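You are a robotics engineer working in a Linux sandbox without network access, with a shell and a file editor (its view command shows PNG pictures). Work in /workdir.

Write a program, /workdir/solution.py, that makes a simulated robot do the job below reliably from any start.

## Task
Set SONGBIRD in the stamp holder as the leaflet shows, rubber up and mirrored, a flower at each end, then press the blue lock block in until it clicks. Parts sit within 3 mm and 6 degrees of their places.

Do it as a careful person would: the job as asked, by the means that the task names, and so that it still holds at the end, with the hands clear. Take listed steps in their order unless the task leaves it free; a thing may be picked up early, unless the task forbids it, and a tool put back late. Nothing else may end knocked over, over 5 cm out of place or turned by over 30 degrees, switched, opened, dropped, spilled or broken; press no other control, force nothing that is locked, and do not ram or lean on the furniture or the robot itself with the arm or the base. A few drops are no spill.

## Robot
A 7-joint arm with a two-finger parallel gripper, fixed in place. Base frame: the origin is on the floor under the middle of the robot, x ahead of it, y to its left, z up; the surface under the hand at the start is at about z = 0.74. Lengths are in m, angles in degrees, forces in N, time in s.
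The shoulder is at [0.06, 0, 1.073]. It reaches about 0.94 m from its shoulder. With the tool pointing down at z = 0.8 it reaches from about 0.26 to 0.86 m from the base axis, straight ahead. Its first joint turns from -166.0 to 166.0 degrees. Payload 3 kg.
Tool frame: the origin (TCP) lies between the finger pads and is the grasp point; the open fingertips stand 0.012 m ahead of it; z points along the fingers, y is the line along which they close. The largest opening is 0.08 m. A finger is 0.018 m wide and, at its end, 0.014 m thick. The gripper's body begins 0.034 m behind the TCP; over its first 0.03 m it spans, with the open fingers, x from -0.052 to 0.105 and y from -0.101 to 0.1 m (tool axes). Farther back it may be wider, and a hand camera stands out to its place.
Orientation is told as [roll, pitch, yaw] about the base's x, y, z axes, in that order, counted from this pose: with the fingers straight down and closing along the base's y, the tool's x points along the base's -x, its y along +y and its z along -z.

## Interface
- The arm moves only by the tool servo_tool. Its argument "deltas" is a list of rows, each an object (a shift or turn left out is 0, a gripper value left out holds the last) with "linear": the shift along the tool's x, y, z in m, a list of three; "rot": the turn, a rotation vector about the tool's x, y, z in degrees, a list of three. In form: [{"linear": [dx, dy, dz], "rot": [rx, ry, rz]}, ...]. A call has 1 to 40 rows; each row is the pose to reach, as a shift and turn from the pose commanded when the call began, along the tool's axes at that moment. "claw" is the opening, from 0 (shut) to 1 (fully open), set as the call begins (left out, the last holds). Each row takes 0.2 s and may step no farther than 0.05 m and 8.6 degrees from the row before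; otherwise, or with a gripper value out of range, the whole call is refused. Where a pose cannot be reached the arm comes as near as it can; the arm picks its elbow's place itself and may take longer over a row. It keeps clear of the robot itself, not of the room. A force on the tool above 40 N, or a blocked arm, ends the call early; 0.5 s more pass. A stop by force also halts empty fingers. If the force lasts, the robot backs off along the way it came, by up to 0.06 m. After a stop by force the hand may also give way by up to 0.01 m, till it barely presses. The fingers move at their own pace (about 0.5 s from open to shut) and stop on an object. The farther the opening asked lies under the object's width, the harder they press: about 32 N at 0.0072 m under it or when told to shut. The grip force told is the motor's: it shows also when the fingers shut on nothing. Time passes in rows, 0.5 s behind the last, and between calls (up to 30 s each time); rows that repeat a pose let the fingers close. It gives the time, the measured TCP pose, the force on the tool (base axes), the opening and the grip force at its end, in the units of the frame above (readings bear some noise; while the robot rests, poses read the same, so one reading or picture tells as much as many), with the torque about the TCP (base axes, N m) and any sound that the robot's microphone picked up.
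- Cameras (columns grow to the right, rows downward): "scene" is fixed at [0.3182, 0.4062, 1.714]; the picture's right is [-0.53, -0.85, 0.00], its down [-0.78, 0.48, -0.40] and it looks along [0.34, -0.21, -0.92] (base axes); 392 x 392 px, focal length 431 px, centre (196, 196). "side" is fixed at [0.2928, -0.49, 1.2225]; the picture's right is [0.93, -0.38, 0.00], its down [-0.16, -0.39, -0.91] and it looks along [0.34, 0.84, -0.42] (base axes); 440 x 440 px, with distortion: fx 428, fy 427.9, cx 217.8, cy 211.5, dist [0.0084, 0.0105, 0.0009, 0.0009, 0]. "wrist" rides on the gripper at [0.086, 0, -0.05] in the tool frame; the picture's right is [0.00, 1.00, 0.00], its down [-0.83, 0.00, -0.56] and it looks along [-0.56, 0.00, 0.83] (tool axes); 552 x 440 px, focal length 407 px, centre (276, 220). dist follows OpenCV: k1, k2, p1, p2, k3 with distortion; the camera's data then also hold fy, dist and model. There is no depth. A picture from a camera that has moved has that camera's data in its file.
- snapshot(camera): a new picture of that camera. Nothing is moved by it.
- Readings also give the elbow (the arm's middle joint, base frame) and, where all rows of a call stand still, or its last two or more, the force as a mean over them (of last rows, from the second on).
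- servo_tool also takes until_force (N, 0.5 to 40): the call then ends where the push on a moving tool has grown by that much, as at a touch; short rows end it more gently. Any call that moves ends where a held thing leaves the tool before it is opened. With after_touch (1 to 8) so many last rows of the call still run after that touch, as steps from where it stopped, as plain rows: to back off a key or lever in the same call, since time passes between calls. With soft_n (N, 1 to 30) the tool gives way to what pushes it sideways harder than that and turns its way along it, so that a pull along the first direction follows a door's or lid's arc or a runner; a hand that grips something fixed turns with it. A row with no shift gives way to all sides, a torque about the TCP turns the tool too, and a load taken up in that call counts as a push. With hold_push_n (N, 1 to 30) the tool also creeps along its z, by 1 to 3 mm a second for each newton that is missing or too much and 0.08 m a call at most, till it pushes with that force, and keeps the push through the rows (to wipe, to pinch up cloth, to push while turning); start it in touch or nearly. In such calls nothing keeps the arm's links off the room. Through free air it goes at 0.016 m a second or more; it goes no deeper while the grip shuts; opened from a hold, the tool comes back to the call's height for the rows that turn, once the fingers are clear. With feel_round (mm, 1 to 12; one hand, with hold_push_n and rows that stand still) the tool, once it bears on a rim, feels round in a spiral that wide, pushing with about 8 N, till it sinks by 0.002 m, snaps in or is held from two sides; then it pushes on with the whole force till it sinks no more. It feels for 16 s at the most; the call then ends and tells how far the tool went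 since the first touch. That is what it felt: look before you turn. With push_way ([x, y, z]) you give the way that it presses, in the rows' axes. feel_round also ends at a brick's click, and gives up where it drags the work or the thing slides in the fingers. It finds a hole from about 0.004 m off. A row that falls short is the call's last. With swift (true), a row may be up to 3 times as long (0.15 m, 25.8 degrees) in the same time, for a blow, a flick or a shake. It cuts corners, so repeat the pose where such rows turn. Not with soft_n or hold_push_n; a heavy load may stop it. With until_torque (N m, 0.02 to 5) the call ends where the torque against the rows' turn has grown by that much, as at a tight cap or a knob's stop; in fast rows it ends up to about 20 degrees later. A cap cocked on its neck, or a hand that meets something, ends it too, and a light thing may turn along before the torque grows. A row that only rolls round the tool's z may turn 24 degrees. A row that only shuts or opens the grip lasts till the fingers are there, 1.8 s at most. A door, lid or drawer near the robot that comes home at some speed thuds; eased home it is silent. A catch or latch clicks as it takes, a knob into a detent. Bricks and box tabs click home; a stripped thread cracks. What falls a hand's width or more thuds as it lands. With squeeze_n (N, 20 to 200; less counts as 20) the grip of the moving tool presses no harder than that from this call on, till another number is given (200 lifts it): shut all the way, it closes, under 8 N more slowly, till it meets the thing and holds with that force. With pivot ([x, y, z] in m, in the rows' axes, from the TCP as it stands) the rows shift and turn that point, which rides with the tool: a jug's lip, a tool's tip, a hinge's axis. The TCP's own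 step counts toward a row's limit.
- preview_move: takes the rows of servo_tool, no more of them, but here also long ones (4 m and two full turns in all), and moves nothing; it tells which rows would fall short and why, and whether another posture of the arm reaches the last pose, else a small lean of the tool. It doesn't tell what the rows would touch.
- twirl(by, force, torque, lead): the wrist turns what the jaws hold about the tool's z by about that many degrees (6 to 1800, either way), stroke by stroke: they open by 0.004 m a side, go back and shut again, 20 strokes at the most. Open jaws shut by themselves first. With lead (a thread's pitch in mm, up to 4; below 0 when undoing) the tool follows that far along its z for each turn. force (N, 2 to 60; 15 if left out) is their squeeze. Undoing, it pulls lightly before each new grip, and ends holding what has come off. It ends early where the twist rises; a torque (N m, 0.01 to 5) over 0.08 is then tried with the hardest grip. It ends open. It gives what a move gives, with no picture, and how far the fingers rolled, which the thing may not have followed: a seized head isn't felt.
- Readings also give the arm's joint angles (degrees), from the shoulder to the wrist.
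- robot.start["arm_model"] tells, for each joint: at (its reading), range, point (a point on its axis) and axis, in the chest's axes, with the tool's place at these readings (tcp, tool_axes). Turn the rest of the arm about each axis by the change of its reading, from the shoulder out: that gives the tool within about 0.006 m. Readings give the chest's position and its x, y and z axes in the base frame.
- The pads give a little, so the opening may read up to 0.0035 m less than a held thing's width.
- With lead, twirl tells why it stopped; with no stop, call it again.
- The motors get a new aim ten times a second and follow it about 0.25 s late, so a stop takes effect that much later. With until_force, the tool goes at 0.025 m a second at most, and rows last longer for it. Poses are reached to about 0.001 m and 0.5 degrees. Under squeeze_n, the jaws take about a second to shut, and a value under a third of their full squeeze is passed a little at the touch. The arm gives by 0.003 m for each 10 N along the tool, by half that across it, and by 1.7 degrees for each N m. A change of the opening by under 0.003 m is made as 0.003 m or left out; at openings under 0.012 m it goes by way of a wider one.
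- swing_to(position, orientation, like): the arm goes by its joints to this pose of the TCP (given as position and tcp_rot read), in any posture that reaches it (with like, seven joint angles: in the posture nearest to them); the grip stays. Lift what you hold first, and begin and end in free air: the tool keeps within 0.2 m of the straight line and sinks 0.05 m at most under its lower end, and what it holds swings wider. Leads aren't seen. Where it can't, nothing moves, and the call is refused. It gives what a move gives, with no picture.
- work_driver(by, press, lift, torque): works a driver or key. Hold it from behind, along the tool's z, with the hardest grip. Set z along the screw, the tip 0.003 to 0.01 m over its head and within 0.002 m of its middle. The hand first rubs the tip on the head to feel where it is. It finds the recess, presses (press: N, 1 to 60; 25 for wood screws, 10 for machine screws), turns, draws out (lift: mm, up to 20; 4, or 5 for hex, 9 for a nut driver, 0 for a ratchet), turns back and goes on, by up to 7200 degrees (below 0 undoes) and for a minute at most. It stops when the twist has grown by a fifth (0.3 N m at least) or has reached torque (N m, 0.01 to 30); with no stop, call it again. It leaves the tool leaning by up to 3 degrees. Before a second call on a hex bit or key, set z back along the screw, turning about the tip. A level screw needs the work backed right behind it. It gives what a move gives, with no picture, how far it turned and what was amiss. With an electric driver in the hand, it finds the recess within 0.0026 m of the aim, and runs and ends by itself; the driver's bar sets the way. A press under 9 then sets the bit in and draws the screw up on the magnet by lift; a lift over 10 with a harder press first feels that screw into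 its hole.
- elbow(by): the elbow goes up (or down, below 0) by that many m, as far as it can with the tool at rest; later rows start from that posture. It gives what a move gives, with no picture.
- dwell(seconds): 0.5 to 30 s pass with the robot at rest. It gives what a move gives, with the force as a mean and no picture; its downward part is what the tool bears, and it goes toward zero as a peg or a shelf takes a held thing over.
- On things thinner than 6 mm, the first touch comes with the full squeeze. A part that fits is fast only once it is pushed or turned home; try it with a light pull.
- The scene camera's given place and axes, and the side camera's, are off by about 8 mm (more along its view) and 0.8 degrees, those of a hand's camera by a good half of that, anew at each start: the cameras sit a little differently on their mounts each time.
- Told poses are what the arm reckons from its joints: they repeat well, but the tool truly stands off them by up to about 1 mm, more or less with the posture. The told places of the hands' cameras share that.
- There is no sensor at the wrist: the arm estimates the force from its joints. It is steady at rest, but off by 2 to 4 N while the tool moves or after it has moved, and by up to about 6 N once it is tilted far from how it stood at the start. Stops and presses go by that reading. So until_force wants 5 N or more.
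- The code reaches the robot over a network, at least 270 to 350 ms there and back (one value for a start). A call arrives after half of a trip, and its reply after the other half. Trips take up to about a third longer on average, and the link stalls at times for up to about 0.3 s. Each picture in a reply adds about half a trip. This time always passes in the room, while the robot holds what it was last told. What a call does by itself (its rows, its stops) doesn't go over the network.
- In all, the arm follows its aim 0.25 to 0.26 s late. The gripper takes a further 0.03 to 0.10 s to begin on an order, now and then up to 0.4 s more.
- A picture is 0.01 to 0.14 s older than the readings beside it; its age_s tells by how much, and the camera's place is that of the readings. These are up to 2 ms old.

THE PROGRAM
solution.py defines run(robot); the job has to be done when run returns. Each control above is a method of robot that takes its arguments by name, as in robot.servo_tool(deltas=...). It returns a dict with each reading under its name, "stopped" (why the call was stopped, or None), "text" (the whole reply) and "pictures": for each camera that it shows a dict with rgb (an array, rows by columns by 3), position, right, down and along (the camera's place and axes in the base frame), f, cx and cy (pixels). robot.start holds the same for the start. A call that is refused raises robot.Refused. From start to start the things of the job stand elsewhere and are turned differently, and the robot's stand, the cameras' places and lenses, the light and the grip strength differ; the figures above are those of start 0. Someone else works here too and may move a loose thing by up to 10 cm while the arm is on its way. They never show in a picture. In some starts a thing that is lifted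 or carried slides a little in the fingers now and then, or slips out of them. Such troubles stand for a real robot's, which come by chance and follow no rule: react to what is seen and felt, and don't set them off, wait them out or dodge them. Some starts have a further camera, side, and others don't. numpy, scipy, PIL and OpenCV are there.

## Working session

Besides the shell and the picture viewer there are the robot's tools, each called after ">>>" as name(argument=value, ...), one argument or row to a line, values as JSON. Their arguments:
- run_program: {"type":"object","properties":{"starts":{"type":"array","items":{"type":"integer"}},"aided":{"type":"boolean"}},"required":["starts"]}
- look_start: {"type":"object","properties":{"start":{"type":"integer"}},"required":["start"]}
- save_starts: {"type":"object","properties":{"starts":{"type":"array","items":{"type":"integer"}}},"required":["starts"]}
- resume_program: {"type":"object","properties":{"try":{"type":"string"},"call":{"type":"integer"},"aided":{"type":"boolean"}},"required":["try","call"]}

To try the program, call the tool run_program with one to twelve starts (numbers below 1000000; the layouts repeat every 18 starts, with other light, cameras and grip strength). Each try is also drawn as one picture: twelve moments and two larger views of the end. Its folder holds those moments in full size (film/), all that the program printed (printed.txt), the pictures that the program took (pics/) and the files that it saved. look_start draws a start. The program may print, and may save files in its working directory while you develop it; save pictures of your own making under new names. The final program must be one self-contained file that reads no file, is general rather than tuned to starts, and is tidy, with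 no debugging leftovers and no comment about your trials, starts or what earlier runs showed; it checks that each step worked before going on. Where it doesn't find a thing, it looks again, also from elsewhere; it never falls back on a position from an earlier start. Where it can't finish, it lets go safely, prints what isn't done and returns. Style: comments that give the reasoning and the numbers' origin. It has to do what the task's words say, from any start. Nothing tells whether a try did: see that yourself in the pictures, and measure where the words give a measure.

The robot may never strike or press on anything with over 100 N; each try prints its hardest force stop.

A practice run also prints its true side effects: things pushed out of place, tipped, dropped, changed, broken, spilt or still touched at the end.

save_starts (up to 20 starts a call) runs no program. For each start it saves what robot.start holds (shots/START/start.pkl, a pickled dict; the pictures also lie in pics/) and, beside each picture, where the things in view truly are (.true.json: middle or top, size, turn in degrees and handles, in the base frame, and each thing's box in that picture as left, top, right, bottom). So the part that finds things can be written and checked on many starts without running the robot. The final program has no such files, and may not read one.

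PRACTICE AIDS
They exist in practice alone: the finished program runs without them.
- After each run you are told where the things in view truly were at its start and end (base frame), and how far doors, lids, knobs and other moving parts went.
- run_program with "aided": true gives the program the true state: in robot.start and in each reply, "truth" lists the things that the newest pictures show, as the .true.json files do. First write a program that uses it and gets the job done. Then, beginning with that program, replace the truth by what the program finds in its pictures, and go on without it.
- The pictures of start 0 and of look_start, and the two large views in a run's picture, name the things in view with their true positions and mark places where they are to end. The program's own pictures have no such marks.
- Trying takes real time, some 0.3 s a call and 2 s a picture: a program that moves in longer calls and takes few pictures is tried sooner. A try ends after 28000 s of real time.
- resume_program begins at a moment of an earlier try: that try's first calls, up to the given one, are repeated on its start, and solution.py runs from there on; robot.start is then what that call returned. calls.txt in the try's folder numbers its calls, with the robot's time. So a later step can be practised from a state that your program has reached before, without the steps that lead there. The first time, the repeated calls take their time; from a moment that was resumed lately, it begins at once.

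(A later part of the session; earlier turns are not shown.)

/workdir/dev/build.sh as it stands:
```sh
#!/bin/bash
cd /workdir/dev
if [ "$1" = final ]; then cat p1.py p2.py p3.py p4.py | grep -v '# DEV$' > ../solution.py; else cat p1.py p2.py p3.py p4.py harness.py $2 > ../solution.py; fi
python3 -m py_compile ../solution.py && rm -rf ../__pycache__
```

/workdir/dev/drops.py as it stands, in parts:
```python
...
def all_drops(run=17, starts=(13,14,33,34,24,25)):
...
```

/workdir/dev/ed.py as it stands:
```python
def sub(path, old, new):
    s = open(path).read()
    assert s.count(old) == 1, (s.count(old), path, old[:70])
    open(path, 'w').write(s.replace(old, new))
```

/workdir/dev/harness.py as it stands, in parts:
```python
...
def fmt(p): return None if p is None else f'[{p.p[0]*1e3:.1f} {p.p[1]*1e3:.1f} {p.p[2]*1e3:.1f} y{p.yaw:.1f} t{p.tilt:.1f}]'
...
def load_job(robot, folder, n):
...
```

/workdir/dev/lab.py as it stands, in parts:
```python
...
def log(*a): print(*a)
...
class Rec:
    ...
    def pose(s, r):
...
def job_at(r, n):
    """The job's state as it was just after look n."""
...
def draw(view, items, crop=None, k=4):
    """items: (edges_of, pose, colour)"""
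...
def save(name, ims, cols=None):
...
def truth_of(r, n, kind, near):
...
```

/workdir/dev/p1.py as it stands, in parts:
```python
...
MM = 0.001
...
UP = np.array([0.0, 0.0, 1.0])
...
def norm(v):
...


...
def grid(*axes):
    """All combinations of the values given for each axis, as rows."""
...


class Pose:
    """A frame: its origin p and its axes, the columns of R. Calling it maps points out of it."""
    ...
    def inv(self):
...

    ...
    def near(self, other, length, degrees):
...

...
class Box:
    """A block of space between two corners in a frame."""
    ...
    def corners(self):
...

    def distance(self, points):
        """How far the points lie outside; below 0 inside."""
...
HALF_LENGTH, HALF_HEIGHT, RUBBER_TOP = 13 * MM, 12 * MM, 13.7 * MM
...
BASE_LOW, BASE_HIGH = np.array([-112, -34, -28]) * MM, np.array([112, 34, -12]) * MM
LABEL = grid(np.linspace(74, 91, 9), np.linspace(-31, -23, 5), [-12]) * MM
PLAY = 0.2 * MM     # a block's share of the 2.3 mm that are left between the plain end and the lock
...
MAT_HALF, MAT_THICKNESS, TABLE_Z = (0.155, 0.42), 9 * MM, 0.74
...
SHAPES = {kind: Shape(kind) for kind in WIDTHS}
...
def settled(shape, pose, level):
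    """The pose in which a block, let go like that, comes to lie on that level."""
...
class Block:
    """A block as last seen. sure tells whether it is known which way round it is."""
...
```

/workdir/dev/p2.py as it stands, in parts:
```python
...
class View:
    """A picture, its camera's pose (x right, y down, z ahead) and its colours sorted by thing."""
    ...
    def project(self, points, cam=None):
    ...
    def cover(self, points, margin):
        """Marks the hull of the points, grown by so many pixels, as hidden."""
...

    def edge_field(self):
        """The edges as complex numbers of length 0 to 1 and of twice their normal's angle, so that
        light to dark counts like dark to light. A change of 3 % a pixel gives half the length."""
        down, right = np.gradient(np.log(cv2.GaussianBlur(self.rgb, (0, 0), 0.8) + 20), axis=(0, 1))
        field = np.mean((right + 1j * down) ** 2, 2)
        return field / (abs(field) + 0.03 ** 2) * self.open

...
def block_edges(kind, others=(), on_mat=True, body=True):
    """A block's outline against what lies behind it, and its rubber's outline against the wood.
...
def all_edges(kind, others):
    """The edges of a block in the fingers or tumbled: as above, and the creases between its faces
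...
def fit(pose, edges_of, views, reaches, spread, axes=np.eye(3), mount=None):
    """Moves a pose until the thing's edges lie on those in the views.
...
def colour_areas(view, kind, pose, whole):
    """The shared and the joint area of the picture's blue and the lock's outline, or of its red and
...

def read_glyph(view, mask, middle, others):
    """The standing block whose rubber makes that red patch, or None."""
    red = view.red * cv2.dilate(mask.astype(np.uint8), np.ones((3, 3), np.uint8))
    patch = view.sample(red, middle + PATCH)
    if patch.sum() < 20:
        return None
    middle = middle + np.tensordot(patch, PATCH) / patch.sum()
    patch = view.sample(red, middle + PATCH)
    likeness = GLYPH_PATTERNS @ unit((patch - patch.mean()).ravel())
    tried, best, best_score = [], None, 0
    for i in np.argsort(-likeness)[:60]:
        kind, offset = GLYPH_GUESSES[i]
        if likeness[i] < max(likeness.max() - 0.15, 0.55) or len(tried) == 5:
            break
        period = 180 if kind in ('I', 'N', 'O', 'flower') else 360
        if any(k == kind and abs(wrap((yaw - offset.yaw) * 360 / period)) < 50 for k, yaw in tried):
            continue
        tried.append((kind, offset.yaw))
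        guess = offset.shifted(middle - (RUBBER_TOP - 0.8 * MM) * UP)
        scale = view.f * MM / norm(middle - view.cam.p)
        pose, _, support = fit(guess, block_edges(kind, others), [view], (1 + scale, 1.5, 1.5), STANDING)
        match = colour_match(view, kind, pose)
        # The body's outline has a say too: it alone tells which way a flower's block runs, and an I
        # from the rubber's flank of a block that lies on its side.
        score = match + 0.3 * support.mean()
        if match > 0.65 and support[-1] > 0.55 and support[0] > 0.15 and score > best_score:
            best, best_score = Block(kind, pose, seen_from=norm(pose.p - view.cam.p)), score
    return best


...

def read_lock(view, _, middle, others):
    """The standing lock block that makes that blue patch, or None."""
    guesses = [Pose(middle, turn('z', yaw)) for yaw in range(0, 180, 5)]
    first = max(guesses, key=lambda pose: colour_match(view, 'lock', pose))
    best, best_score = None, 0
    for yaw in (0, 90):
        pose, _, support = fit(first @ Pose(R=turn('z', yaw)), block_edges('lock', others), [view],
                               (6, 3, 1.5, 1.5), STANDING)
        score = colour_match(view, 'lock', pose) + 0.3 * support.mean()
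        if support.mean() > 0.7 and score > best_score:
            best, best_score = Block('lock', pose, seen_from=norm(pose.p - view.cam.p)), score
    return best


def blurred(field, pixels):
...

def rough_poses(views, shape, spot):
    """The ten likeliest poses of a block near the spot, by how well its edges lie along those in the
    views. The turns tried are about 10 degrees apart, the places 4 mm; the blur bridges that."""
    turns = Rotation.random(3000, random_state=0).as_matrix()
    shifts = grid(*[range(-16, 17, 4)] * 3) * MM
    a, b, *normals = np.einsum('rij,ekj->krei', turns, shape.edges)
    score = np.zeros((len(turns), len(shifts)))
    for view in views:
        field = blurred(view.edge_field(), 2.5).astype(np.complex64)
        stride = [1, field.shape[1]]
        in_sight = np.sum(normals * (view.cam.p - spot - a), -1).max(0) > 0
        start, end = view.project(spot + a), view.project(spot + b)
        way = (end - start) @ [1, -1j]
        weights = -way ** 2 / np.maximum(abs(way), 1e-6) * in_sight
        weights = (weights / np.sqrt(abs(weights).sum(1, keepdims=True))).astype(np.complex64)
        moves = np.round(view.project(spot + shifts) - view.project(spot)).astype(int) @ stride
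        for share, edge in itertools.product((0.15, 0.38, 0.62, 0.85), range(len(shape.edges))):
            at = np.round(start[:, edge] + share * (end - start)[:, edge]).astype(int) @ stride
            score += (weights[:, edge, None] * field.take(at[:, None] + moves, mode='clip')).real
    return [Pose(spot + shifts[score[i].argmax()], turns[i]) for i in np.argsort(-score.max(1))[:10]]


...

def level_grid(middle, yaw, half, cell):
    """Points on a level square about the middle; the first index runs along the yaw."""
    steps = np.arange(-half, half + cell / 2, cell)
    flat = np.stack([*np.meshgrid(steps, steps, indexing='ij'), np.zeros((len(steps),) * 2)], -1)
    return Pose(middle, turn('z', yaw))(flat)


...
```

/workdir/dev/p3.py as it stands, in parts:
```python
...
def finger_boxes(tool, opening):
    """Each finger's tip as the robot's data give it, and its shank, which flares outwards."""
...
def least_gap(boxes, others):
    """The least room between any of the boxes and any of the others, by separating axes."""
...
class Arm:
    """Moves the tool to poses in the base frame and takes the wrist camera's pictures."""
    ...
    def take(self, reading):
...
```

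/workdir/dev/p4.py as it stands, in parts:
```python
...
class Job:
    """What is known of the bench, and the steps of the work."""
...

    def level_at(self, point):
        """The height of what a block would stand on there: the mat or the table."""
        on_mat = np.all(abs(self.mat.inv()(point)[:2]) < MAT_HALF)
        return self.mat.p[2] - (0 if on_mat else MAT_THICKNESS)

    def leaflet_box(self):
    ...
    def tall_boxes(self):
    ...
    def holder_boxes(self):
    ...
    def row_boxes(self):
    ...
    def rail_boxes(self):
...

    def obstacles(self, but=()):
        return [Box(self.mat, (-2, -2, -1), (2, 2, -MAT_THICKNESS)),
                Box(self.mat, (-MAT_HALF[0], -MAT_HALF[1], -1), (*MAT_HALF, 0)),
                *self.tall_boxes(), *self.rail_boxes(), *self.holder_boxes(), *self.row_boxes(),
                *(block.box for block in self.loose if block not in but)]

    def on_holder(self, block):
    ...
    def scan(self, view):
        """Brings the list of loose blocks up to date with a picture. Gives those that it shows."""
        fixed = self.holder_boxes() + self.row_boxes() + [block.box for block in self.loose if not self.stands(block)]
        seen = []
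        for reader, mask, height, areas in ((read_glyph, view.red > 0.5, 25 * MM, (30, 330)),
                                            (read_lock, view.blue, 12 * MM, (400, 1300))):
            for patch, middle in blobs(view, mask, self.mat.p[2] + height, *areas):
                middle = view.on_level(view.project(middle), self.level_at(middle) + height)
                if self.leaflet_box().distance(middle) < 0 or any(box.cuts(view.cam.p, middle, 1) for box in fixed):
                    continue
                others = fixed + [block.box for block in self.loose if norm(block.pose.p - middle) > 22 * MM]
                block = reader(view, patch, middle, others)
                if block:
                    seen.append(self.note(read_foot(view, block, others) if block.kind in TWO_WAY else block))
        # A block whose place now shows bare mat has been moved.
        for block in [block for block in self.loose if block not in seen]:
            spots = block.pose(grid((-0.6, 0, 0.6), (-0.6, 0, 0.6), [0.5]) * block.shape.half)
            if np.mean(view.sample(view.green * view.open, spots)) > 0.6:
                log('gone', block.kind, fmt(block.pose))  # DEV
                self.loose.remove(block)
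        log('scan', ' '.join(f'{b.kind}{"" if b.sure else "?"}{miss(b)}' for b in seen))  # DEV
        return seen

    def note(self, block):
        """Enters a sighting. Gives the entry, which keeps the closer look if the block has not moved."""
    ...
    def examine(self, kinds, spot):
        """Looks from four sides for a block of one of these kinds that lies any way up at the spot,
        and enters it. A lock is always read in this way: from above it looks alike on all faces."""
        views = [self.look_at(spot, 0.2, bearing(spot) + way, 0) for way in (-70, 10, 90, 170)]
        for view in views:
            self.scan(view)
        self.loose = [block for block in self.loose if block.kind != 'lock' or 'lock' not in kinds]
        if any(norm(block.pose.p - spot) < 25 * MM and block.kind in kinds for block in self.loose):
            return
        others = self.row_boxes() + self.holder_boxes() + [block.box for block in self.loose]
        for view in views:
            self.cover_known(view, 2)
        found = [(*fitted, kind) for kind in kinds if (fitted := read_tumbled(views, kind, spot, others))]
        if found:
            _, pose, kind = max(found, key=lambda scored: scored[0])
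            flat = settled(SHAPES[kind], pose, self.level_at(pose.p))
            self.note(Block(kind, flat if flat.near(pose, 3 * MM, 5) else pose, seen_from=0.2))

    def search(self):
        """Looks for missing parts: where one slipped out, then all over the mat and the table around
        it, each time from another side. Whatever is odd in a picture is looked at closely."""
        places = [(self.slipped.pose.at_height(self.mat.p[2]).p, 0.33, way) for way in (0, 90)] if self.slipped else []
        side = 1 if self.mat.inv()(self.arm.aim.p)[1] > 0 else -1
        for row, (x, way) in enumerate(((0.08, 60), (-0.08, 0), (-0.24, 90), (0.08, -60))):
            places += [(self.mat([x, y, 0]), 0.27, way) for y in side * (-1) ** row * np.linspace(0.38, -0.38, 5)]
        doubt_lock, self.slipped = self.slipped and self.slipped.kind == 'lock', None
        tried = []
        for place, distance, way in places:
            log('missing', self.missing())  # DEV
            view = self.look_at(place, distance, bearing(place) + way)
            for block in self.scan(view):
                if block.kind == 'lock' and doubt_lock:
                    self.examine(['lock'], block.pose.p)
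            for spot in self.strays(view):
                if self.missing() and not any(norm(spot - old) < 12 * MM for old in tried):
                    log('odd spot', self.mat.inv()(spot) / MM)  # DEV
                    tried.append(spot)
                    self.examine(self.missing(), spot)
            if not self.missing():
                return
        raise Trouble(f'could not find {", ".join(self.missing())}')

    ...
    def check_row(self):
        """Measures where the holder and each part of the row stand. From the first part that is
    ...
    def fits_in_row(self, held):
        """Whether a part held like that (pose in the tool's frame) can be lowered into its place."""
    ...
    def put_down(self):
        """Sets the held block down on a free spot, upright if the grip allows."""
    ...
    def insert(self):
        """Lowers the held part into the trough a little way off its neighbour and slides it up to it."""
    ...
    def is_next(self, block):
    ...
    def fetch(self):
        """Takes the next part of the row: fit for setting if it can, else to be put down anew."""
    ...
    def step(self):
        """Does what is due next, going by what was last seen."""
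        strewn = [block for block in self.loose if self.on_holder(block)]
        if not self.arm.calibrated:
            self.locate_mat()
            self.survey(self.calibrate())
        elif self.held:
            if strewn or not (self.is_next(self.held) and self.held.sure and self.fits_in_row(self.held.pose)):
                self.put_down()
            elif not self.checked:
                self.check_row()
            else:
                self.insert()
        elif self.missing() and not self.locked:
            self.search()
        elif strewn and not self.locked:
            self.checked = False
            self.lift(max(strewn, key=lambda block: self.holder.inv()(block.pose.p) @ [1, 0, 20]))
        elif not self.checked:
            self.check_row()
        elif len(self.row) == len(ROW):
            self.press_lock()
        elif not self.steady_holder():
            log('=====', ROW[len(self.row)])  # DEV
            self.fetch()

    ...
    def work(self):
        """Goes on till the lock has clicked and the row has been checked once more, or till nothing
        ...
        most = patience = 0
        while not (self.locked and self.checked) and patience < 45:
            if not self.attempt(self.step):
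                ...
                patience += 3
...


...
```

```bash
cd /workdir/dev; cat > exams.py <<'EOF'
exec(open('lab.py').read())
import ast
def exams(runs=((19, (0, 2, 4, 5, 13, 19, 24, 25)), (18, (13, 19, 29, 34)))):
    for run, starts in runs:
        for st in starts:
            r = Rec(run, st); kinds = None
            for i, l in enumerate(r.log):
                if l.startswith('missing'): kinds = ast.literal_eval(l[8:])
                if l.startswith('odd spot'):
                    ns = []
                    for m in r.log[i + 1:]:
                        if m.startswith(('scan', 'TROUBLE')): break
                        if 'look #' in m: ns.append(int(m.split('#')[1]))
                    if len(ns) != 4: continue
                    mat = Pose(*r.states[ns[0]]['mat'])
                    spot = mat(np.array(re.findall(r'\[([^\]]*)\]', l)[0].split(), float) * MM)
                    st_ = r.states[ns[-1]]; H = Pose(*st_['holder'])
                    known = [np.array(b[1][0]) for b in st_['loose']] + [H(b[1][0]) for b in st_['row']]
                    T = [(t, k) for k in kinds for n in ns[:2] for t in [truth_of(r, n, k, spot)] if t and norm((np.array(t['centre']) - spot)[:2]) < 0.05
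                         and min(norm(np.array(t['centre']) - p) for p in known) > 0.006]
                    t, k = min(T, key=lambda tk: norm(np.array(tk[0]['centre']) - spot)) if T else (None, kinds[0])
                    yield dict(run=run, st=st, ns=ns, spot=spot, kind=k, truth=t, r=r, H=H)
if __name__ == '__main__':
    E = []
    for e in exams():
        r = e.pop('r'); t = e['truth']
        e['pics'] = [(r.calls[n - 1][2]['pictures']['wrist'], r.states[n], (r.pose(r.calls[n - 1][2]), r.opening)[1]) for n in e['ns']]
        e['pics'] = [(p, s, o) for p, s, o in e['pics']]
        key = (e['run'], e['st'], tuple(t['centre']) if t else tuple((e['spot'] * 50).round()))
        if sum(x['key'] == key for x in E) >= (2 if t else 1): continue
        e['key'] = key; e['H'] = (e['H'].p, e['H'].R); E.append(e)
        H = Pose(*e['H'])
        print(len(E) - 1, e['run'], e['st'], e['ns'][0], e['kind'], 'spot', (H.inv()(e['spot']) / MM).round(), t and ((H.inv()(t['centre']) / MM).round(), t['tilt']))
    pickle.dump(E, open('exams.pkl', 'wb'))
EOF
python3 exams.py | sed 's/array//g'; ls -la exams.pkl
```

```text
0 19 0 158 I spot [ 8.  6. -9.] (([11.,  2.,  7.]), 55)
1 19 0 219 I spot [-34.  -0.  -8.] (([-35.,  -1.,   3.]), 0)
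2 19 0 238 I spot [ 7. 10. -8.] (([-35.,  -1.,   3.]), 0)
3 19 0 365 I spot [27. 13. -8.] None
4 19 0 844 I spot [17.  3. -8.] None
5 19 2 116 I spot [ 251. -202.   -8.] (([ 256., -202.,  -23.]), 90)
6 19 2 171 I spot [21.  7. -8.] (([16.,  1.,  7.]), 57)
7 19 2 288 N spot [22. -3. -8.] (([16., -2.,  6.]), 17)
8 19 2 377 O spot [-13. -26.  -8.] (([-30.,  -8.,  25.]), 90)
9 19 2 399 O spot [26.  5. -8.] None
10 19 2 417 O spot [ 32. -16.  -8.] None
11 19 2 448 O spot [-11. -26.  -8.] (([-30.,  -8.,  25.]), 90)
12 19 2 956 O spot [ 21. -15.  -8.] None
13 19 2 990 B spot [-15. -15.  -8.] (([-24.,  -1.,   3.]), 0)
14 19 2 1002 B spot [-23.  -0.  -8.] (([-24.,  -1.,   3.]), 0)
15 19 2 1020 I spot [-29. -29.  -8.] (([-38.,  -1.,   3.]), 0)
16 19 2 1040 I spot [-55. -24.  -8.] (([-38.,  -1.,   3.]), 0)
17 19 2 1062 I spot [ 65. -37.  -8.] None
18 19 4 37 R spot [-67. 307.  -7.] (([-64., 301., -14.]), 0)
19 19 4 47 I spot [-108.  292.   -8.] None
20 19 4 57 O spot [-69. 164.  -8.] (([-69., 154., -14.]), 0)
21 19 4 70 N spot [-208.  -84.  -10.] (([-199.,  -85.,  -16.]), 0)
22 19 4 161 R spot [-43.  -1.  -7.] (([-42.,   0.,   4.]), 3)
23 19 4 239 I spot [ 1. -2. -5.] (([-1., -0.,  3.]), 3)
24 19 4 283 I spot [31. -2. -4.] (([30., -0.,  3.]), 3)
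25 19 4 321 N spot [74.  8. -1.] None
26 19 4 515 I spot [-28.  -5.  -7.] (([-38.,   0.,   3.]), 3)
27 19 4 527 I spot [-17.   2.  -6.] (([-38.,   0.,   3.]), 3)
28 19 4 667 I spot [-283.  321.  -26.] None
29 19 5 89 D spot [-64.   4.  -7.] (([-67.,   2.,   8.]), 17)
30 19 5 110 D spot [-64.   4.  -7.] (([-68.,   3.,   8.]), 17)
31 19 5 136 D spot [-64.   4.  -7.] (([-67.,   3.,   8.]), 19)
32 19 5 158 D spot [ 2. 15. -7.] None
33 19 5 183 D spot [-59.  -3.  -7.] (([-67.,   3.,   7.]), 19)
34 19 5 214 D spot [-63.  -6.  -7.] (([-68.,  -2.,   7.]), 17)
35 19 5 232 D spot [-5. 13. -8.] None
36 19 5 260 D spot [-61.   9.  -7.] (([-68.,  -2.,   7.]), 17)
37 19 5 415 G spot [-46.  67.  -7.] (([-38.,  68., -18.]), 90)
38 19 13 136 R spot [-47.  -2.  -8.] (([-50.,   0.,   3.]), 0)
39 19 13 154 R spot [-78.  39.  -8.] (([-50.,   0.,   3.]), 0)
40 19 13 168 R spot [63.  5. -7.] None
41 19 13 210 R spot [ 41. -19.  -7.] None
42 19 13 258 R spot [ 1.  7. -8.] None
43 19 13 271 R spot [142. 249.  -8.] None
44 19 13 311 R spot [-46. -73.  -7.] (([-41., -79., -23.]), 0)
45 19 13 334 R spot [-78.  40.  -8.] None
46 19 13 374 R spot [-31.  12.  -9.] None
47 19 13 382 R spot [30.  8. -8.] None
48 19 13 411 R spot [-52. -72.  -9.] (([-42., -77., -26.]), 0)
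49 19 19 107 R spot [ -4. 134.  -8.] (([ -0., 130., -15.]), 0)
50 19 19 135 R spot [-46.  -1.  -9.] (([-50.,  -2.,   3.]), 0)
51 19 19 157 R spot [-47.  -1.  -9.] (([-49.,  -1.,   3.]), 0)
52 19 19 185 R spot [-11. -63.  -9.] (([-14., -71., -15.]), 90)
53 19 24 32 I spot [ -51. -297.   -6.] None
54 19 24 47 I spot [321.   2.  -8.] (([322., -10., -14.]), 0)
55 19 24 74 flower spot [-81.   3.  -8.] (([-86.,   1.,   4.]), 0)
56 19 24 167 R spot [-45.  -1.  -8.] (([-50.,  -0.,   4.]), 0)
57 19 24 215 I spot [ 198. -107.   -7.] (([ 199., -110.,  -14.]), 90)
58 19 24 316 G spot [ -48. -388.   -6.] (([ -47., -392.,  -16.]), 90)
59 19 25 73 D spot [83. 13. -8.] (([89., 12., 13.]), 1)
60 19 25 93 D spot [-145.  118.   -4.] (([-164.,  118.,  -20.]), 180)
61 19 25 120 D spot [-79. 133.  -6.] (([-86., 129., -26.]), 90)
62 19 25 200 D spot [-65.   0.  -6.] (([-69.,   0.,   3.]), 1)
63 19 25 231 D spot [-60.   5.  -6.] (([-60.,   2.,   8.]), 53)
64 18 13 136 I spot [-73.  38.  -9.] None
65 18 13 150 I spot [24.  5. -9.] None
66 18 13 174 I spot [-196.   -3.   -9.] (([-199.,  -12.,  -24.]), 90)
67 18 19 31 G spot [-118. -345.  -12.] None
68 18 19 44 G spot [-66. -34.  -9.] None
69 18 19 478 flower spot [-64. -34. -10.] None
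70 18 19 494 flower spot [-45.  13.  -9.] None
71 18 19 502 flower spot [54. 29. -9.] (([63., -0.,  3.]), 0)
72 18 19 530 flower spot [ 19. -21.  -9.] (([63., -0.,  3.]), 0)
73 18 29 32 O spot [ 232. -286.   -8.] None
74 18 29 41 O spot [ 122. -228.   -8.] None
75 18 29 52 O spot [ 171. -261.   -8.] None
76 18 29 64 O spot [-187.  -16.   -8.] (([-203.,   -8.,  -15.]), 0)
77 18 34 31 I spot [ 7. 12. -8.] None
78 18 34 42 I spot [-61.  19.  -8.] None
79 18 34 54 I spot [-282.  146.   -9.] (([-294.,  146.,  -15.]), 0)
-rw-r--r-- 1 agent agent 233572731 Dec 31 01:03 exams.pkl
```

```bash
cd /workdir/dev; cat > ex.py <<'EOF'
exec(open('/workdir/dev/lab.py').read())
E = pickle.load(open('/workdir/dev/exams.pkl', 'rb'))
def setup(e):
    st = e['pics'][-1][1]; P = lambda p: p and Pose(*p); B = lambda b: b and Block(b[0], P(b[1]), b[2])
    j = Job.__new__(Job); j.arm = Arm.__new__(Arm); j.leaflet = None; j.barred = []; j.held = None; j.arm.calibrated = True
    j.mat, j.holder, j.row, j.loose = P(st['mat']), P(st['holder']), [B(b) for b in st['row']], [B(b) for b in st['loose']]
    if e['truth']: j.loose = [b for b in j.loose if norm(b.pose.p - e['truth']['centre']) > 0.006]
    views = []
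    for pic, s, opening in e['pics']:
        v = View(pic); v.tool, v.cam = v.told @ P(s['seat']).inv(), v.told @ P(s['mount'])
        for box in finger_boxes(v.tool, opening): v.cover(box.corners(), 5)
        views.append(v)
    return j, views
def crop(v, p, h=70, k=3, items=()):
    u, w = v.project(p).astype(int); im = draw(v, items, k=k)
    im = cv2.copyMakeBorder(im, h * k, h * k, h * k, h * k, 0)
    u, w = np.clip(u, 0, 551), np.clip(w, 0, 439)
    return im[w * k:(w + 2 * h) * k, u * k:(u + 2 * h) * k]
EOF
python3 - <<'EOF'
exec(open('/workdir/dev/ex.py').read())
ims=[]
for i in (8,1,29,44):
    j,vs=setup(E[i]); ims+=[crop(v,np.array(E[i]['truth']['centre']),h=70,k=2) for v in vs]
save('a',ims,4)
EOF
```

```text
(no output)
```

View /workdir/v/a.png

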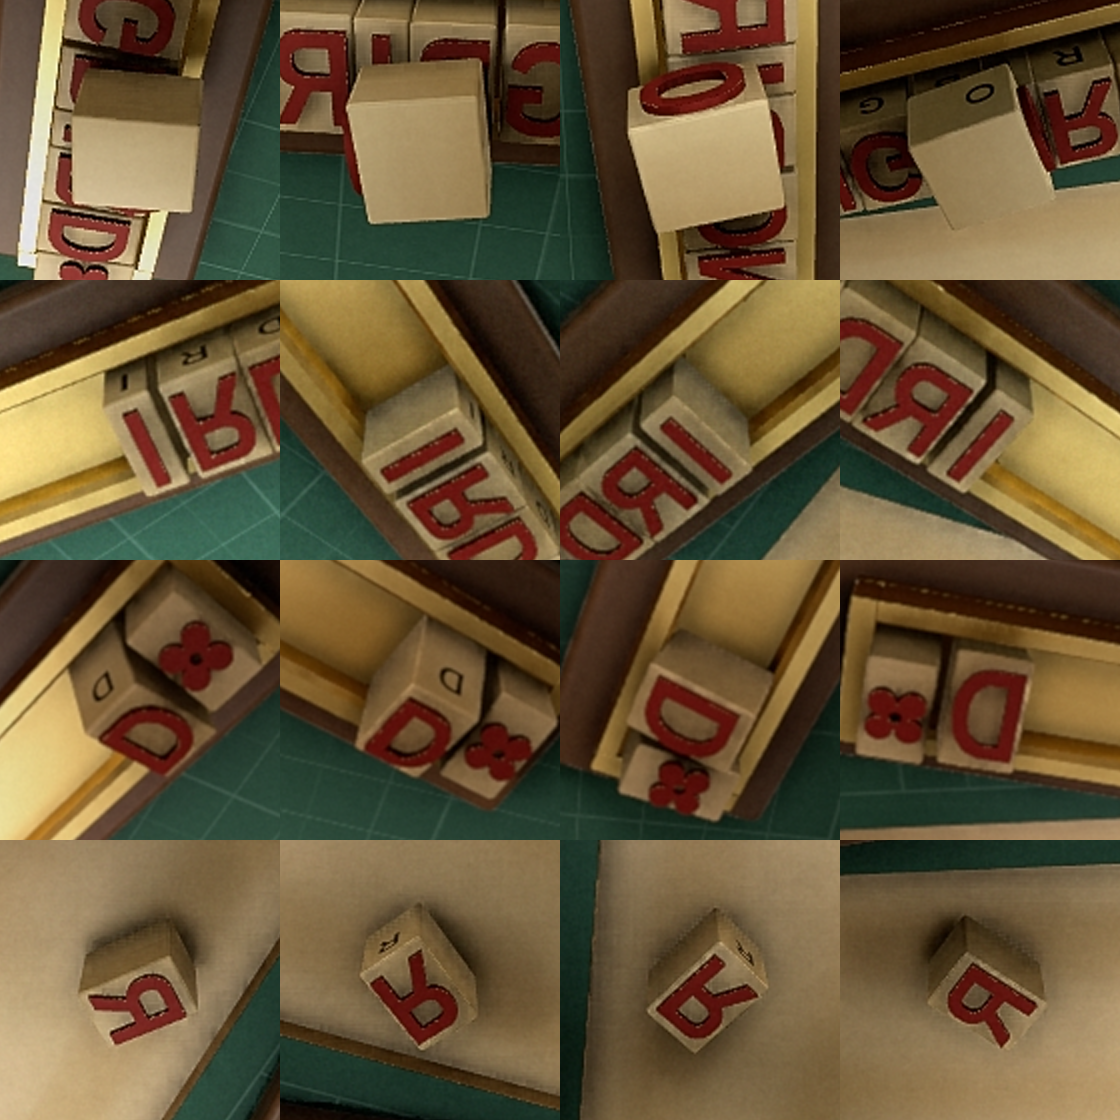

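```bash
cd /workdir/dev; python3 - <<'EOF'
from ed import sub
s = open('p2.py').read()
a, b = s.index('def rough_poses('), s.index('def level_grid(')
s = s[:a] + '''def rough_poses(views, kind, places):
    """Scores and poses of the block with its middle at one of the places, which lie close together,
    by how well its edges lie along those in the views and its rubber on red. The turns tried are
    about 10 degrees apart, the places 4 mm; the blur bridges that."""
    turns, shape, spot = Rotation.random(3000, random_state=0).as_matrix(), SHAPES[kind], places.mean(0)
    a, b, *normals = np.einsum('rij,ekj->krei', turns, shape.edges)
    top = spot + shape.top * turns[:, :, 2]
    score = np.zeros((len(turns), len(places)), np.float32)
    for view in views:
        stride = [1, view.open.shape[1]]
        moves = np.round(view.project(places) - view.project(spot)).astype(int) @ stride

        def taken(image, pixels):
            return image.take((np.round(pixels).astype(int) @ stride)[:, None] + moves, mode='clip')

        field = blurred(view.edge_field(), 2.5).astype(np.complex64)
        in_sight = np.sum(normals * (view.cam.p - spot - a), -1).max(0) > 0
        start, end = view.project(spot + a), view.project(spot + b)
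        way = (end - start) @ [1, -1j]
        weights = -way ** 2 / np.maximum(abs(way), 1e-6) * in_sight
        weights = (weights / np.sqrt(abs(weights).sum(1, keepdims=True))).astype(np.complex64)
        for share, edge in itertools.product((0.15, 0.38, 0.62, 0.85), range(len(shape.edges))):
            score += (weights[:, edge, None] * taken(field, start[:, edge] + share * (end - start)[:, edge])).real
        # So weighted, the colour counts about half as much as all the edges.
        colour = cv2.GaussianBlur(np.float32((view.blue if kind == 'lock' else view.red) * view.open), (0, 0), 7)
        facing = np.sum(turns[:, :, 2] * (view.cam.p - top), 1) > 0
        score += 25 * facing[:, None] * taken(colour, view.project(top))
    return [(score[i].max(), Pose(places[score[i].argmax()], turns[i])) for i in np.argsort(-score.max(1))[:12]]


def read_tumbled(views, kind, spot, solids):
    """The score and the pose of a block that lies any way up near the spot, on the solids, or None.
    Its body is found first, then which of that body's 24 like turns shows the rubber as the views do."""
    edges, shape, guesses = all_edges(kind, solids), SHAPES[kind], []

    def fitted(guess):
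        pose, _, support = fit(guess, edges, views, (8, 5, 3, 1.5), (5, 5, 5, 10, 10, 10))
        shared, joint = np.sum([colour_areas(view, kind, pose, True) for view in views], 0)
        rests = abs(least_gap([shape.box(pose)], solids)) < 3.5 * MM
        # Upside down it shows no red, and none is due; 50 pixels on both sides make that a match.
        return support.mean() * rests, (shared + 50) / (joint + 50), pose

    for level in (-20, 0, 20, 40):      # from flat on the table to on top of the row
        places = spot + grid(*[range(-24, 25, 4)] * 2, range(level - 8, level + 9, 4)) * MM
        room = np.min([box.distance(places) for box in solids], 0)
        places = places[(room > shape.half.min() - 2 * MM) & (room < norm(shape.half))]
        guesses += rough_poses(views, kind, places) if len(places) else []
    bodies = [fitted(pose) for _, pose in sorted(guesses, key=lambda guess: -guess[0])[:12]]
    if not bodies:
        return None
    body = max(bodies, key=lambda found: found[0] + found[1] / 4)[2]
    support, match, pose = max((fitted(body @ Pose(R=R)) for R in Rotation.create_group('O').as_matrix()),
                               key=lambda found: found[0] + found[1] / 2)
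    log('tumbled', kind, round(support, 2), round(match, 2), fmt(pose))  # DEV
    return (support + match / 2, pose) if support > 0.62 and support + match / 2 > 1 else None


''' + s[b:]
open('p2.py', 'w').write(s)
sub('p2.py', '''    def edge_field(self):''', '''    def cover_edges(self, box):
        for a, b in itertools.combinations(range(8), 2):
            if a ^ b in (1, 2, 4):
                self.cover(box.corners()[[a, b]], 2)

    def cover_rubber(self, shape, pose):
        for depth in (0, RUBBER_TOP - HALF_HEIGHT) * bool(shape.loops):
            loops = [np.round(self.project(pose(loop - depth * UP))).astype(np.int32) for loop in shape.loops]
            cv2.polylines(cv2.fillPoly(self.open, loops, 0), loops, True, 0, 4)

    def edge_field(self):''')
sub('p2.py', '''def read_glyph(view, mask, middle, others):''', '''def read_glyph(view, mask, middle, others, on_mat):''')
sub('p2.py', '''fit(guess, block_edges(kind, others), [view], (1 + scale''', '''fit(guess, block_edges(kind, others, on_mat), [view], (1 + scale''')
sub('p2.py', '''def read_lock(view, _, middle, others):''', '''def read_lock(view, _, middle, others, on_mat):''')
sub('p2.py', '''block_edges('lock', others), [view],''', '''block_edges('lock', others, on_mat), [view],''')
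sub('p4.py', "block = reader(view, patch, middle, others)", "block = reader(view, patch, middle, others, self.on_mat(middle))")
sub('p4.py', '''    def level_at(self, point):
        """The height of what a block would stand on there: the mat or the table."""
        on_mat = np.all(abs(self.mat.inv()(point)[:2]) < MAT_HALF)
        return self.mat.p[2] - (0 if on_mat else MAT_THICKNESS)
''', '''    def on_mat(self, point):
        return np.all(abs(self.mat.inv()(point)[:2]) < MAT_HALF)

    def level_at(self, point):
        """The height of what a block would stand on there: the mat or the table."""
        return self.mat.p[2] - (0 if self.on_mat(point) else MAT_THICKNESS)
''')
sub('p4.py', '''    def obstacles(self, but=()):
        return [Box(self.mat, (-2, -2, -1), (2, 2, -MAT_THICKNESS)),
                Box(self.mat, (-MAT_HALF[0], -MAT_HALF[1], -1), (*MAT_HALF, 0)),
                *self.tall_boxes(), *self.rail_boxes(), *self.holder_boxes(), *self.row_boxes(),
                *(block.box for block in self.loose if block not in but)]
''', '''    def bench_boxes(self):
        return [Box(self.mat, (-2, -2, -1), (2, 2, -MAT_THICKNESS)),
                Box(self.mat, (-MAT_HALF[0], -MAT_HALF[1], -MAT_THICKNESS), (*MAT_HALF, 0)), *self.rail_boxes()]

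    def obstacles(self, but=()):
        return [*self.bench_boxes(), *self.tall_boxes(), *self.holder_boxes(), *self.row_boxes(),
                *(block.box for block in self.loose if block not in but)]
''')
sub('p1.py', '''LABEL = grid(''', '''HOLDER_PARTS = [(BASE_LOW, BASE_HIGH)] + [np.array(corners) * MM for corners in (     # floor, walls and pin
    ((-100, -19, -12), (100, 19, -10)), ((-100.35, -19.6, -12), (100.35, -13.45, 0)), ((-100.35, 13.45, -12), (100.35, 19.6, 0)),
    ((-100.35, -19.6, -12), (-94.55, 19.6, 0)), ((94.55, -19.6, -12), (100.35, 19.6, 0)), ((81, -2, -10), (85, 2, -1)))]
LABEL = grid(''')
s = open('p4.py').read()
a, b = s.index("        others = self.row_boxes() + self.holder_boxes() + [block.box for block in self.loose]\n        for view in views:"), s.index('    def search(self):')
s = s[:a] + '''        self.read_odd(views, kinds, spot)

    def read_odd(self, views, kinds, spot):
        # Of the known things only the edges and the rubber are hidden, as the block may lie on them.
        blocks = [(block.shape, block.pose) for block in self.loose] + [(part.shape, self.holder @ part.pose) for part in self.row]
        solids = [*self.bench_boxes(), *(Box(self.holder, *part) for part in HOLDER_PARTS),
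                  *(shape.box(pose) for shape, pose in blocks)]
        solids = [box for box in solids if box.distance(spot) < 0.08]
        for view in views:
            for box in solids[1:]:
                view.cover_edges(box)
            for block in blocks:
                view.cover_rubber(*block)
        found = [(*fitted, kind) for kind in kinds if (fitted := read_tumbled(views, kind, spot, solids))]
        if found:
            _, pose, kind = max(found, key=lambda scored: scored[0])
            flat = settled(SHAPES[kind], pose, self.level_at(pose.p))
            self.note(Block(kind, flat if flat.near(pose, 3 * MM, 5) else pose, seen_from=0.2))

''' + s[b:]
open('p4.py', 'w').write(s)
EOF
cat > t24.py <<'EOF'
exec(open('/workdir/dev/ex.py').read())
import time
cv2.setNumThreads(1)
out = []
def log(*a): out.append(a)
sel = eval(sys.argv[1]) if len(sys.argv) > 1 else range(len(E))
for i in sel:
    e = E[i]; j, vs = setup(e); n0 = len(j.loose); t0 = time.time(); out.clear(); before = list(j.loose)
    j.read_odd(vs, [e['kind']], e['spot']); t = e['truth']
    new = [b for b in j.loose if b not in before]; b = new[0] if new else None
    res = ('ok' if not b else 'FALSE') if not t else 'MISS' if not b else 'ok' if norm(b.pose.p - t['centre']) < .004 and abs(b.pose.tilt - t['tilt']) < 7 else 'WRONG'
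    far = t and round(norm((e['spot'] - t['centre'])[:2]) / MM)
    print(i, res, e['kind'], t and t['tilt'], far, out and out[-1][2:4] + (out[-1][4].split()[-1],), '%.0fs' % (time.time() - t0), flush=True)
EOF
(OMP_NUM_THREADS=1 python3 t24.py "range(0,80,2)" > o1.txt 2>&1 &  OMP_NUM_THREADS=1 python3 t24.py "range(1,80,2)" > o2.txt 2>&1; wait); sort -n o1.txt o2.txt | sed 's/np.float64//g; s/[()]//g' | paste - - | column -t -s$'\t'
```

```text
bash: column: command not found
```

```bash
cd /workdir/dev; cat > sh24.sh <<'EOF'
sort -n o1.txt o2.txt | sed "s/np.float64//g; s/[()',]//g; s/None/-/g" | paste -d'|' - - -
EOF
sh sh24.sh
```

```text
0 ok I 55 6 0.93 0.83 t56.0] 4s|1 ok I 0 1 0.94 0.79 t0.9] 4s|2 MISS I 0 43 0.41 1.0 t139.6] 4s
3 ok I - - 0.35 1.0 t139.8] 4s|4 ok I - - 0.33 1.0 t149.8] 4s|5 ok I 90 5 0.91 0.84 t89.1] 3s
6 ok I 57 8 0.95 0.92 t57.9] 4s|7 ok N 17 6 0.84 0.9 t18.5] 4s|8 ok O 90 24 0.79 0.78 t89.9] 3s
9 ok O - - 0.38 1.0 t149.5] 4s|10 ok O - - 0.35 1.0 t164.2] 4s|11 ok O 90 26 0.91 0.78 t90.1] 3s
12 ok O - - 0.0 1.0 t157.3] 4s|13 WRONG B 0 17 0.77 0.62 t90.5] 4s|14 WRONG B 0 2 0.7 0.68 t90.5] 4s
15 MISS I 0 29 0.44 0.32 t81.5] 4s|16 MISS I 0 29 0.17 0.64 t160.1] 4s|17 ok I - - 0.39 0.89 t172.6] 4s
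18 ok R 0 7 0.75 0.78 t0.2] 3s|19 ok I - - 0.19 1.0 t150.3] 4s|20 ok O 0 10 0.71 0.76 t0.2] 3s
21 ok N 0 9 0.89 0.73 t0.3] 3s|22 ok R 3 2 0.82 0.79 t4.0] 3s|23 ok I 3 2 0.79 0.69 t2.4] 3s
24 ok I 3 2 0.85 0.67 t2.4] 3s|25 ok N - - 0.37 1.0 t125.5] 3s|26 ok I 3 11 0.89 0.69 t3.3] 3s
27 ok I 3 21 0.83 0.68 t3.6] 3s|28 ok I - - 0.0 1.0 t104.9] 3s|29 ok D 17 4 0.71 0.87 t16.9] 3s
30 ok D 17 4 0.77 0.87 t16.8] 3s|31 ok D 19 3 0.73 0.89 t19.3] 3s|32 ok D - - 0.33 0.29 t119.4] 3s
33 ok D 19 10 0.78 0.87 t19.9] 3s|34 ok D 17 6 0.75 0.85 t16.4] 3s|35 ok D - - 0.41 1.0 t111.7] 3s
36 ok D 17 13 0.77 0.86 t16.5] 3s|37 ok G 90 8 0.88 0.79 t89.2] 4s|38 ok R 0 4 0.75 0.86 t0.6] 3s
39 MISS R 0 48 0.36 0.86 t143.4] 4s|40 ok R - - 0.43 1.0 t169.6] 3s|41 ok R - - 0.3 0.49 t167.8] 3s
42 ok R - - 0.4 0.5 t97.0] 3s|43 ok R - - 0.29 1.0 t147.4] 3s|44 ok R 0 8 0.85 0.86 t0.4] 4s
45 ok R - - 0.32 0.83 t158.8] 4s|46 ok R - - 0.39 0.06 t91.8] 4s|47 ok R - - 0.29 1.0 t162.9] 4s
48 ok R 0 12 0.88 0.87 t0.1] 4s|49 ok R 0 6 0.83 0.84 t0.2] 4s|50 ok R 0 4 0.76 0.86 t0.6] 4s
51 ok R 0 3 0.8 0.85 t1.2] 4s|52 ok R 90 8 0.78 0.84 t90.3] 4s|53 ok I - - 0.66 0.54 t5.8] 4s
54 ok I 0 11 0.86 0.72 t0.4] 3s|55 ok flower 0 6 0.78 0.84 t2.1] 3s|56 ok R 0 6 0.83 0.81 t0.9] 3s
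57 ok I 90 3 0.8 0.67 t89.7] 3s|58 ok G 90 5 0.9 0.72 t89.5] 3s|59 ok D 1 5 0.74 0.93 t0.8] 4s
60 ok D 180 18 0.95 0.93 t179.4] 4s|61 ok D 90 8 0.86 0.78 t90.0] 3s|62 ok D 1 3 0.78 0.91 t1.3] 4s
63 ok D 53 4 0.87 0.85 t54.6] 4s|64 ok I - - 0.2 0.52 t124.2] 4s|65 ok I - - 0.29 1.0 t124.3] 4s
66 ok I 90 9 0.87 0.8 t89.4] 3s|67 ok G - - 0.76 0.04 t179.6] 3s|68 ok G - - 0.48 0.62 t127.8] 4s
69 ok flower - - 0.46 0.96 t174.4] 4s|70 ok flower - - 0.42 0.95 t144.5] 4s|71 ok flower 0 31 0.96 0.87 t1.8] 4s
72 MISS flower 0 48 0.4 0.19 t94.0] 4s|73 ok O - - 0.81 0.04 t178.7] 4s|74 ok O - - 0.35 1.0 t143.2] 4s
75 ok O - - 0.35 1.0 t91.1] 4s|76 ok O 0 19 0.82 0.78 t0.0] 4s|77 ok I - - 0.24 0.49 t112.6] 4s
78 ok I - - 0.39 0.98 t154.6] 4s|79 ok I 0 12 0.83 0.71 t0.7] 4s|
```

```bash
cd /workdir/dev; python3 - <<'EOF'
from ed import sub
sub('p2.py', '''        for a, b in itertools.combinations(range(8), 2):
            if a ^ b in (1, 2, 4):
                self.cover(box.corners()[[a, b]], 2)
''', '''        for a, b in itertools.combinations(range(8), 2):
            if a ^ b in (1, 2, 4):      # these corners differ along one axis only
                points = np.linspace(*box.corners()[[a, b]], 30)
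                points = points[(points - self.cam.p) @ self.cam.R[:, 2] > 0.02]
                cv2.polylines(self.open, [np.round(self.project(points)).astype(np.int32)], False, 0, 4)
''')
sub('p4.py', "for box in solids[1:]:", "for box in solids:")
sub('p4.py', '''        self.read_odd(views, kinds, spot)

    def read_odd(self, views, kinds, spot):
        # Of the known things only the edges and the rubber are hidden, as the block may lie on them.
''', '''        self.read_spot(views, kinds, spot)

    def read_spot(self, views, kinds, spot):
        """Enters the tumbled block that best explains the views of the spot, if any does. Of the
        known things only the edges and the rubber are masked, as the block may lie on top of them."""
''')
sub('p4.py', '''        if any(norm(block.pose.p - spot) < 25 * MM and block.kind in kinds for block in self.loose):
            return
        self.read_spot(views, kinds, spot)
''', '''        if not any(norm(block.pose.p - spot) < 25 * MM and block.kind in kinds for block in self.loose):
            self.read_spot(views, kinds, spot)
''')
sub('p4.py', '''            if strewn or not (self.is_next(self.held) and self.held.sure and self.fits_in_row(self.held.pose)):
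                self.put_down()
            elif not self.checked:
                self.check_row()
            else:
                self.insert()
''', '''            ready = self.checked and not strewn and self.is_next(self.held) and self.held.sure
            if ready and self.fits_in_row(self.held.pose):
                self.insert()
            else:
                self.put_down()
''')
sub('p4.py', "patience < 45", "patience < 80")
sub('t24.py', 'read_odd', 'read_spot')
EOF
cat drops.py; cat > t25.py <<'EOF'
from drops import *
import time
cv2.setNumThreads(1); out=[]
def log(*a): out.append(a)
import lab; lab.log=log
for i,(s, r, d) in enumerate(all_drops()):
    if i%2!=int(sys.argv[1]): continue
    t = d['truth']; c = np.array(t['centre']); views = [r.view(n) for n in d['close']]
    j, v = job_at(r, d['close'][0]); j.loose=[b for b in j.loose if norm(b.pose.p-c)>0.015 and (b.kind!=d['kind'] or b.kind=='flower')]; before=list(j.loose)
    spot=c+np.random.default_rng(i).uniform(-1,1,3)*.015; spot[2]=j.mat.p[2]+.02
    j.read_spot(views,[d['kind']],spot)
    new=[b for b in j.loose if b not in before]; b=new[0] if new else None
    print(i,'MISS' if not b else 'ok' if norm(b.pose.p-c)<.0045 and abs(b.pose.tilt-t['tilt'])<7 else 'WRONG',d['kind'],t['tilt'],out[-1][2:4],flush=True)
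EOF
(OMP_NUM_THREADS=1 python3 t25.py 0 > o1.txt 2>&1 &  OMP_NUM_THREADS=1 python3 t25.py 1 > o2.txt 2>&1; wait); sh sh24.sh
```

```text
from lab import *
def all_drops(run=17, starts=(13,14,33,34,24,25)):
    for s in starts:
        r=Rec(run,s); out=pickle.load(open(r.dir+'/out.pkl','rb'))
        for d in out['drops']: yield s,r,d
def crop(v,c,h=60,k=2,im=None):
    u=np.round(v.project(np.array(c))).astype(int); im=v.rgb[...,::-1].astype(np.uint8) if im is None else im
    im=cv2.copyMakeBorder(im,300,300,300,300,cv2.BORDER_CONSTANT); u=np.clip(u,-200,700)+300
    return cv2.resize(im[u[1]-h:u[1]+h,u[0]-h:u[0]+h],None,fx=k,fy=k,interpolation=cv2.INTER_CUBIC)
0 ok G 52 0.91 0.9|1 ok N 90 0.92 0.78|2 ok S 90 0.93 0.7
3 ok I 90 0.95 0.62|4 ok lock 90 0.86 0.96|5 ok B 51 0.87 0.91
6 ok G 90 0.77 0.82|7 ok N 90 0.87 0.75|8 ok O 90 0.92 0.29
9 ok S 90 0.94 0.8|10 MISS I 90 0.0 0.72|11 ok lock 90 0.97 0.96
12 ok B 90 0.98 0.66|13 ok flower 90 0.9 0.85|14 ok G 90 0.91 0.78
15 ok O 62 0.9 0.8|16 ok S 90 0.85 0.81|17 ok I 90 0.96 0.49
18 ok lock 90 0.87 0.87|19 ok flower 90 0.87 0.83|20 ok G 90 0.94 0.82
21 ok N 90 0.83 0.76|22 ok S 90 0.91 0.73|23 ok lock 90 0.79 0.96
24 ok B 90 0.81 0.74|25 ok flower 90 0.89 0.79|26 ok G 180 0.96 1.0
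27 ok N 66 0.86 0.77|28 ok O 90 0.83 0.61|29 ok S 90 0.83 0.8
30 ok lock 180 0.94 0.97|31 ok B 180 0.92 1.0|32 ok flower 90 0.88 0.54
33 ok N 0 0.8 0.89|34 ok O 180 0.95 1.0|35 ok S 90 0.85 0.79
36 ok I 90 0.87 0.82|37 ok lock 180 0.95 0.96|
```

```bash
cd /workdir/dev; cat > t26.py <<'EOF'
from drops import *
import lab
for i,(s, r, d) in enumerate(all_drops(starts=(13,14))):
    if i!=10: continue
    t = d['truth']; c = np.array(t['centre']); views = [r.view(n) for n in d['close']]
    j, v = job_at(r, d['close'][0]); print(t, j.holder.inv()(c)/MM, j.mat.inv()(c)/MM, fmt(j.holder), fmt(j.mat))
    print([x for x in r.calls[d['close'][0]-1][2]['truth'] if 'holder' in x['name']])
    save('a',[crop(v,c,80,2) for v in views])
    j.loose=[b for b in j.loose if norm(b.pose.p-c)>0.015 and b.kind!='I']
    print([(b.kind,round(norm(b.pose.p-c)/MM)) for b in j.loose if norm(b.pose.p-c)<0.06])
    spot=c+np.random.default_rng(i).uniform(-1,1,3)*.015; spot[2]=j.mat.p[2]+.02
    j.read_spot(views,[d['kind']],spot)
EOF
python3 t26.py
```

```text
{'name': 'letter i block', 'centre': [0.6, 0.461, 0.754], 'size': [0.011, 0.026, 0.026], 'yaw': 0.0, 'tilt': 90, 'foot_top_z': [0.749, 0.76]} [ 225.83 -212.37  -25.86] [-70.96 282.85   4.36] [548.8 155.1 777.5 y123.8 t0.6] [663.1 176.3 749.6 y-1.6 t0.0]
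[{'name': 'brass stamp holder', 'centre': [0.548, 0.158, 0.763], 'size': [0.224, 0.068, 0.028], 'yaw': 124.0, 'tilt': 0, 'foot_top_z': [0.749, 0.777]}]
[('flower', 45)]
tumbled I 0.0 0.72 [599.2 458.8 750.9 y-61.2 t91.0]
```

View /workdir/v/a.png

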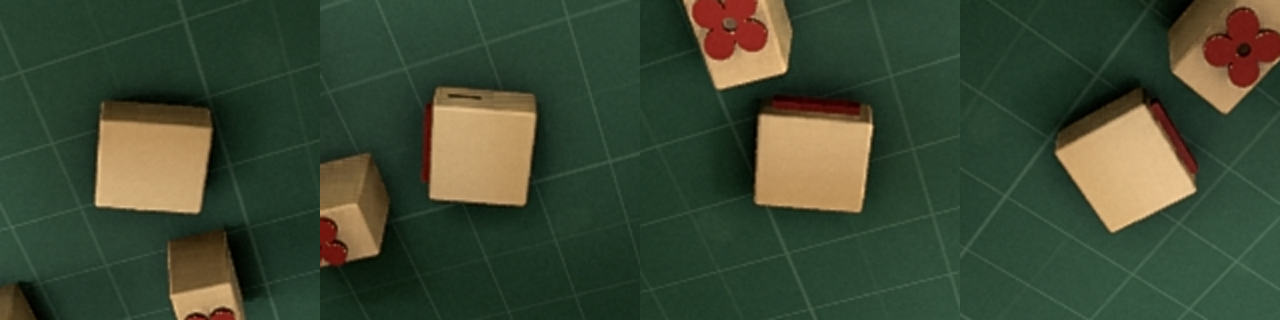

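```bash
cd /workdir/dev; sed -i 's/solids)) < 3.5 \* MM/solids)) < 5 * MM/' p2.py; sed -i 's/flat if flat.near(pose, 3 \* MM, 5) else pose/flat if flat.near(pose, 5 * MM, 5) else pose/' p4.py; sed -n 116,121p ../runs/018_start24/log.txt | cut -c1-160; cat > x7.py <<'EOF'

def _run(robot):
    j = load_job(robot, '018_start24', N0)
    log('J', j.arm.reading['joint angles'])
    j.check_row()
    j.fetch(); j.step()
EOF
N=$(sed -n 117p ../runs/018_start24/log.txt | sed 's/.*#//'); echo "N0 = $N" >> x7.py; echo $N; ./build.sh dev x7.py; sed -n "$((N-1)),$((N+1))p" ../runs/018_start24/calls.txt | cut -c1-100
```

```text
   move [474.4 261.0 974.1 y43.1 t150.0]  err [-0.44  0.44 -0.51 -0.33 -0.03 -0.16] t 148.9 F [1.2, -1.1, 0.4] w 0.0331 J [ -77   24   99  150  -63   12 -147]  
   look #72
   elbow [ -98   11  125  155  -17    3 -181] [ 0.19  0.81  0.14 -0.17  0.04 -0.06]
   elbow [ -98   11  125  155  -17    3 -181] [0.1 0.2 0.1 0.  0.  0. ]
   move [561.3 171.7 973.1 y28.1 t150.0]  err [ 0.53 -0.08  0.7   0.12 -0.05  0.17] t 154.5 F [1.2, -0.1, 0.2] w 0.0331 J [ -80    8   96  149   -8    3 -186]  
   look #76
72
71 148.9 s servo_tool
72 149.3 s snapshot
73 151.5 s elbow
```

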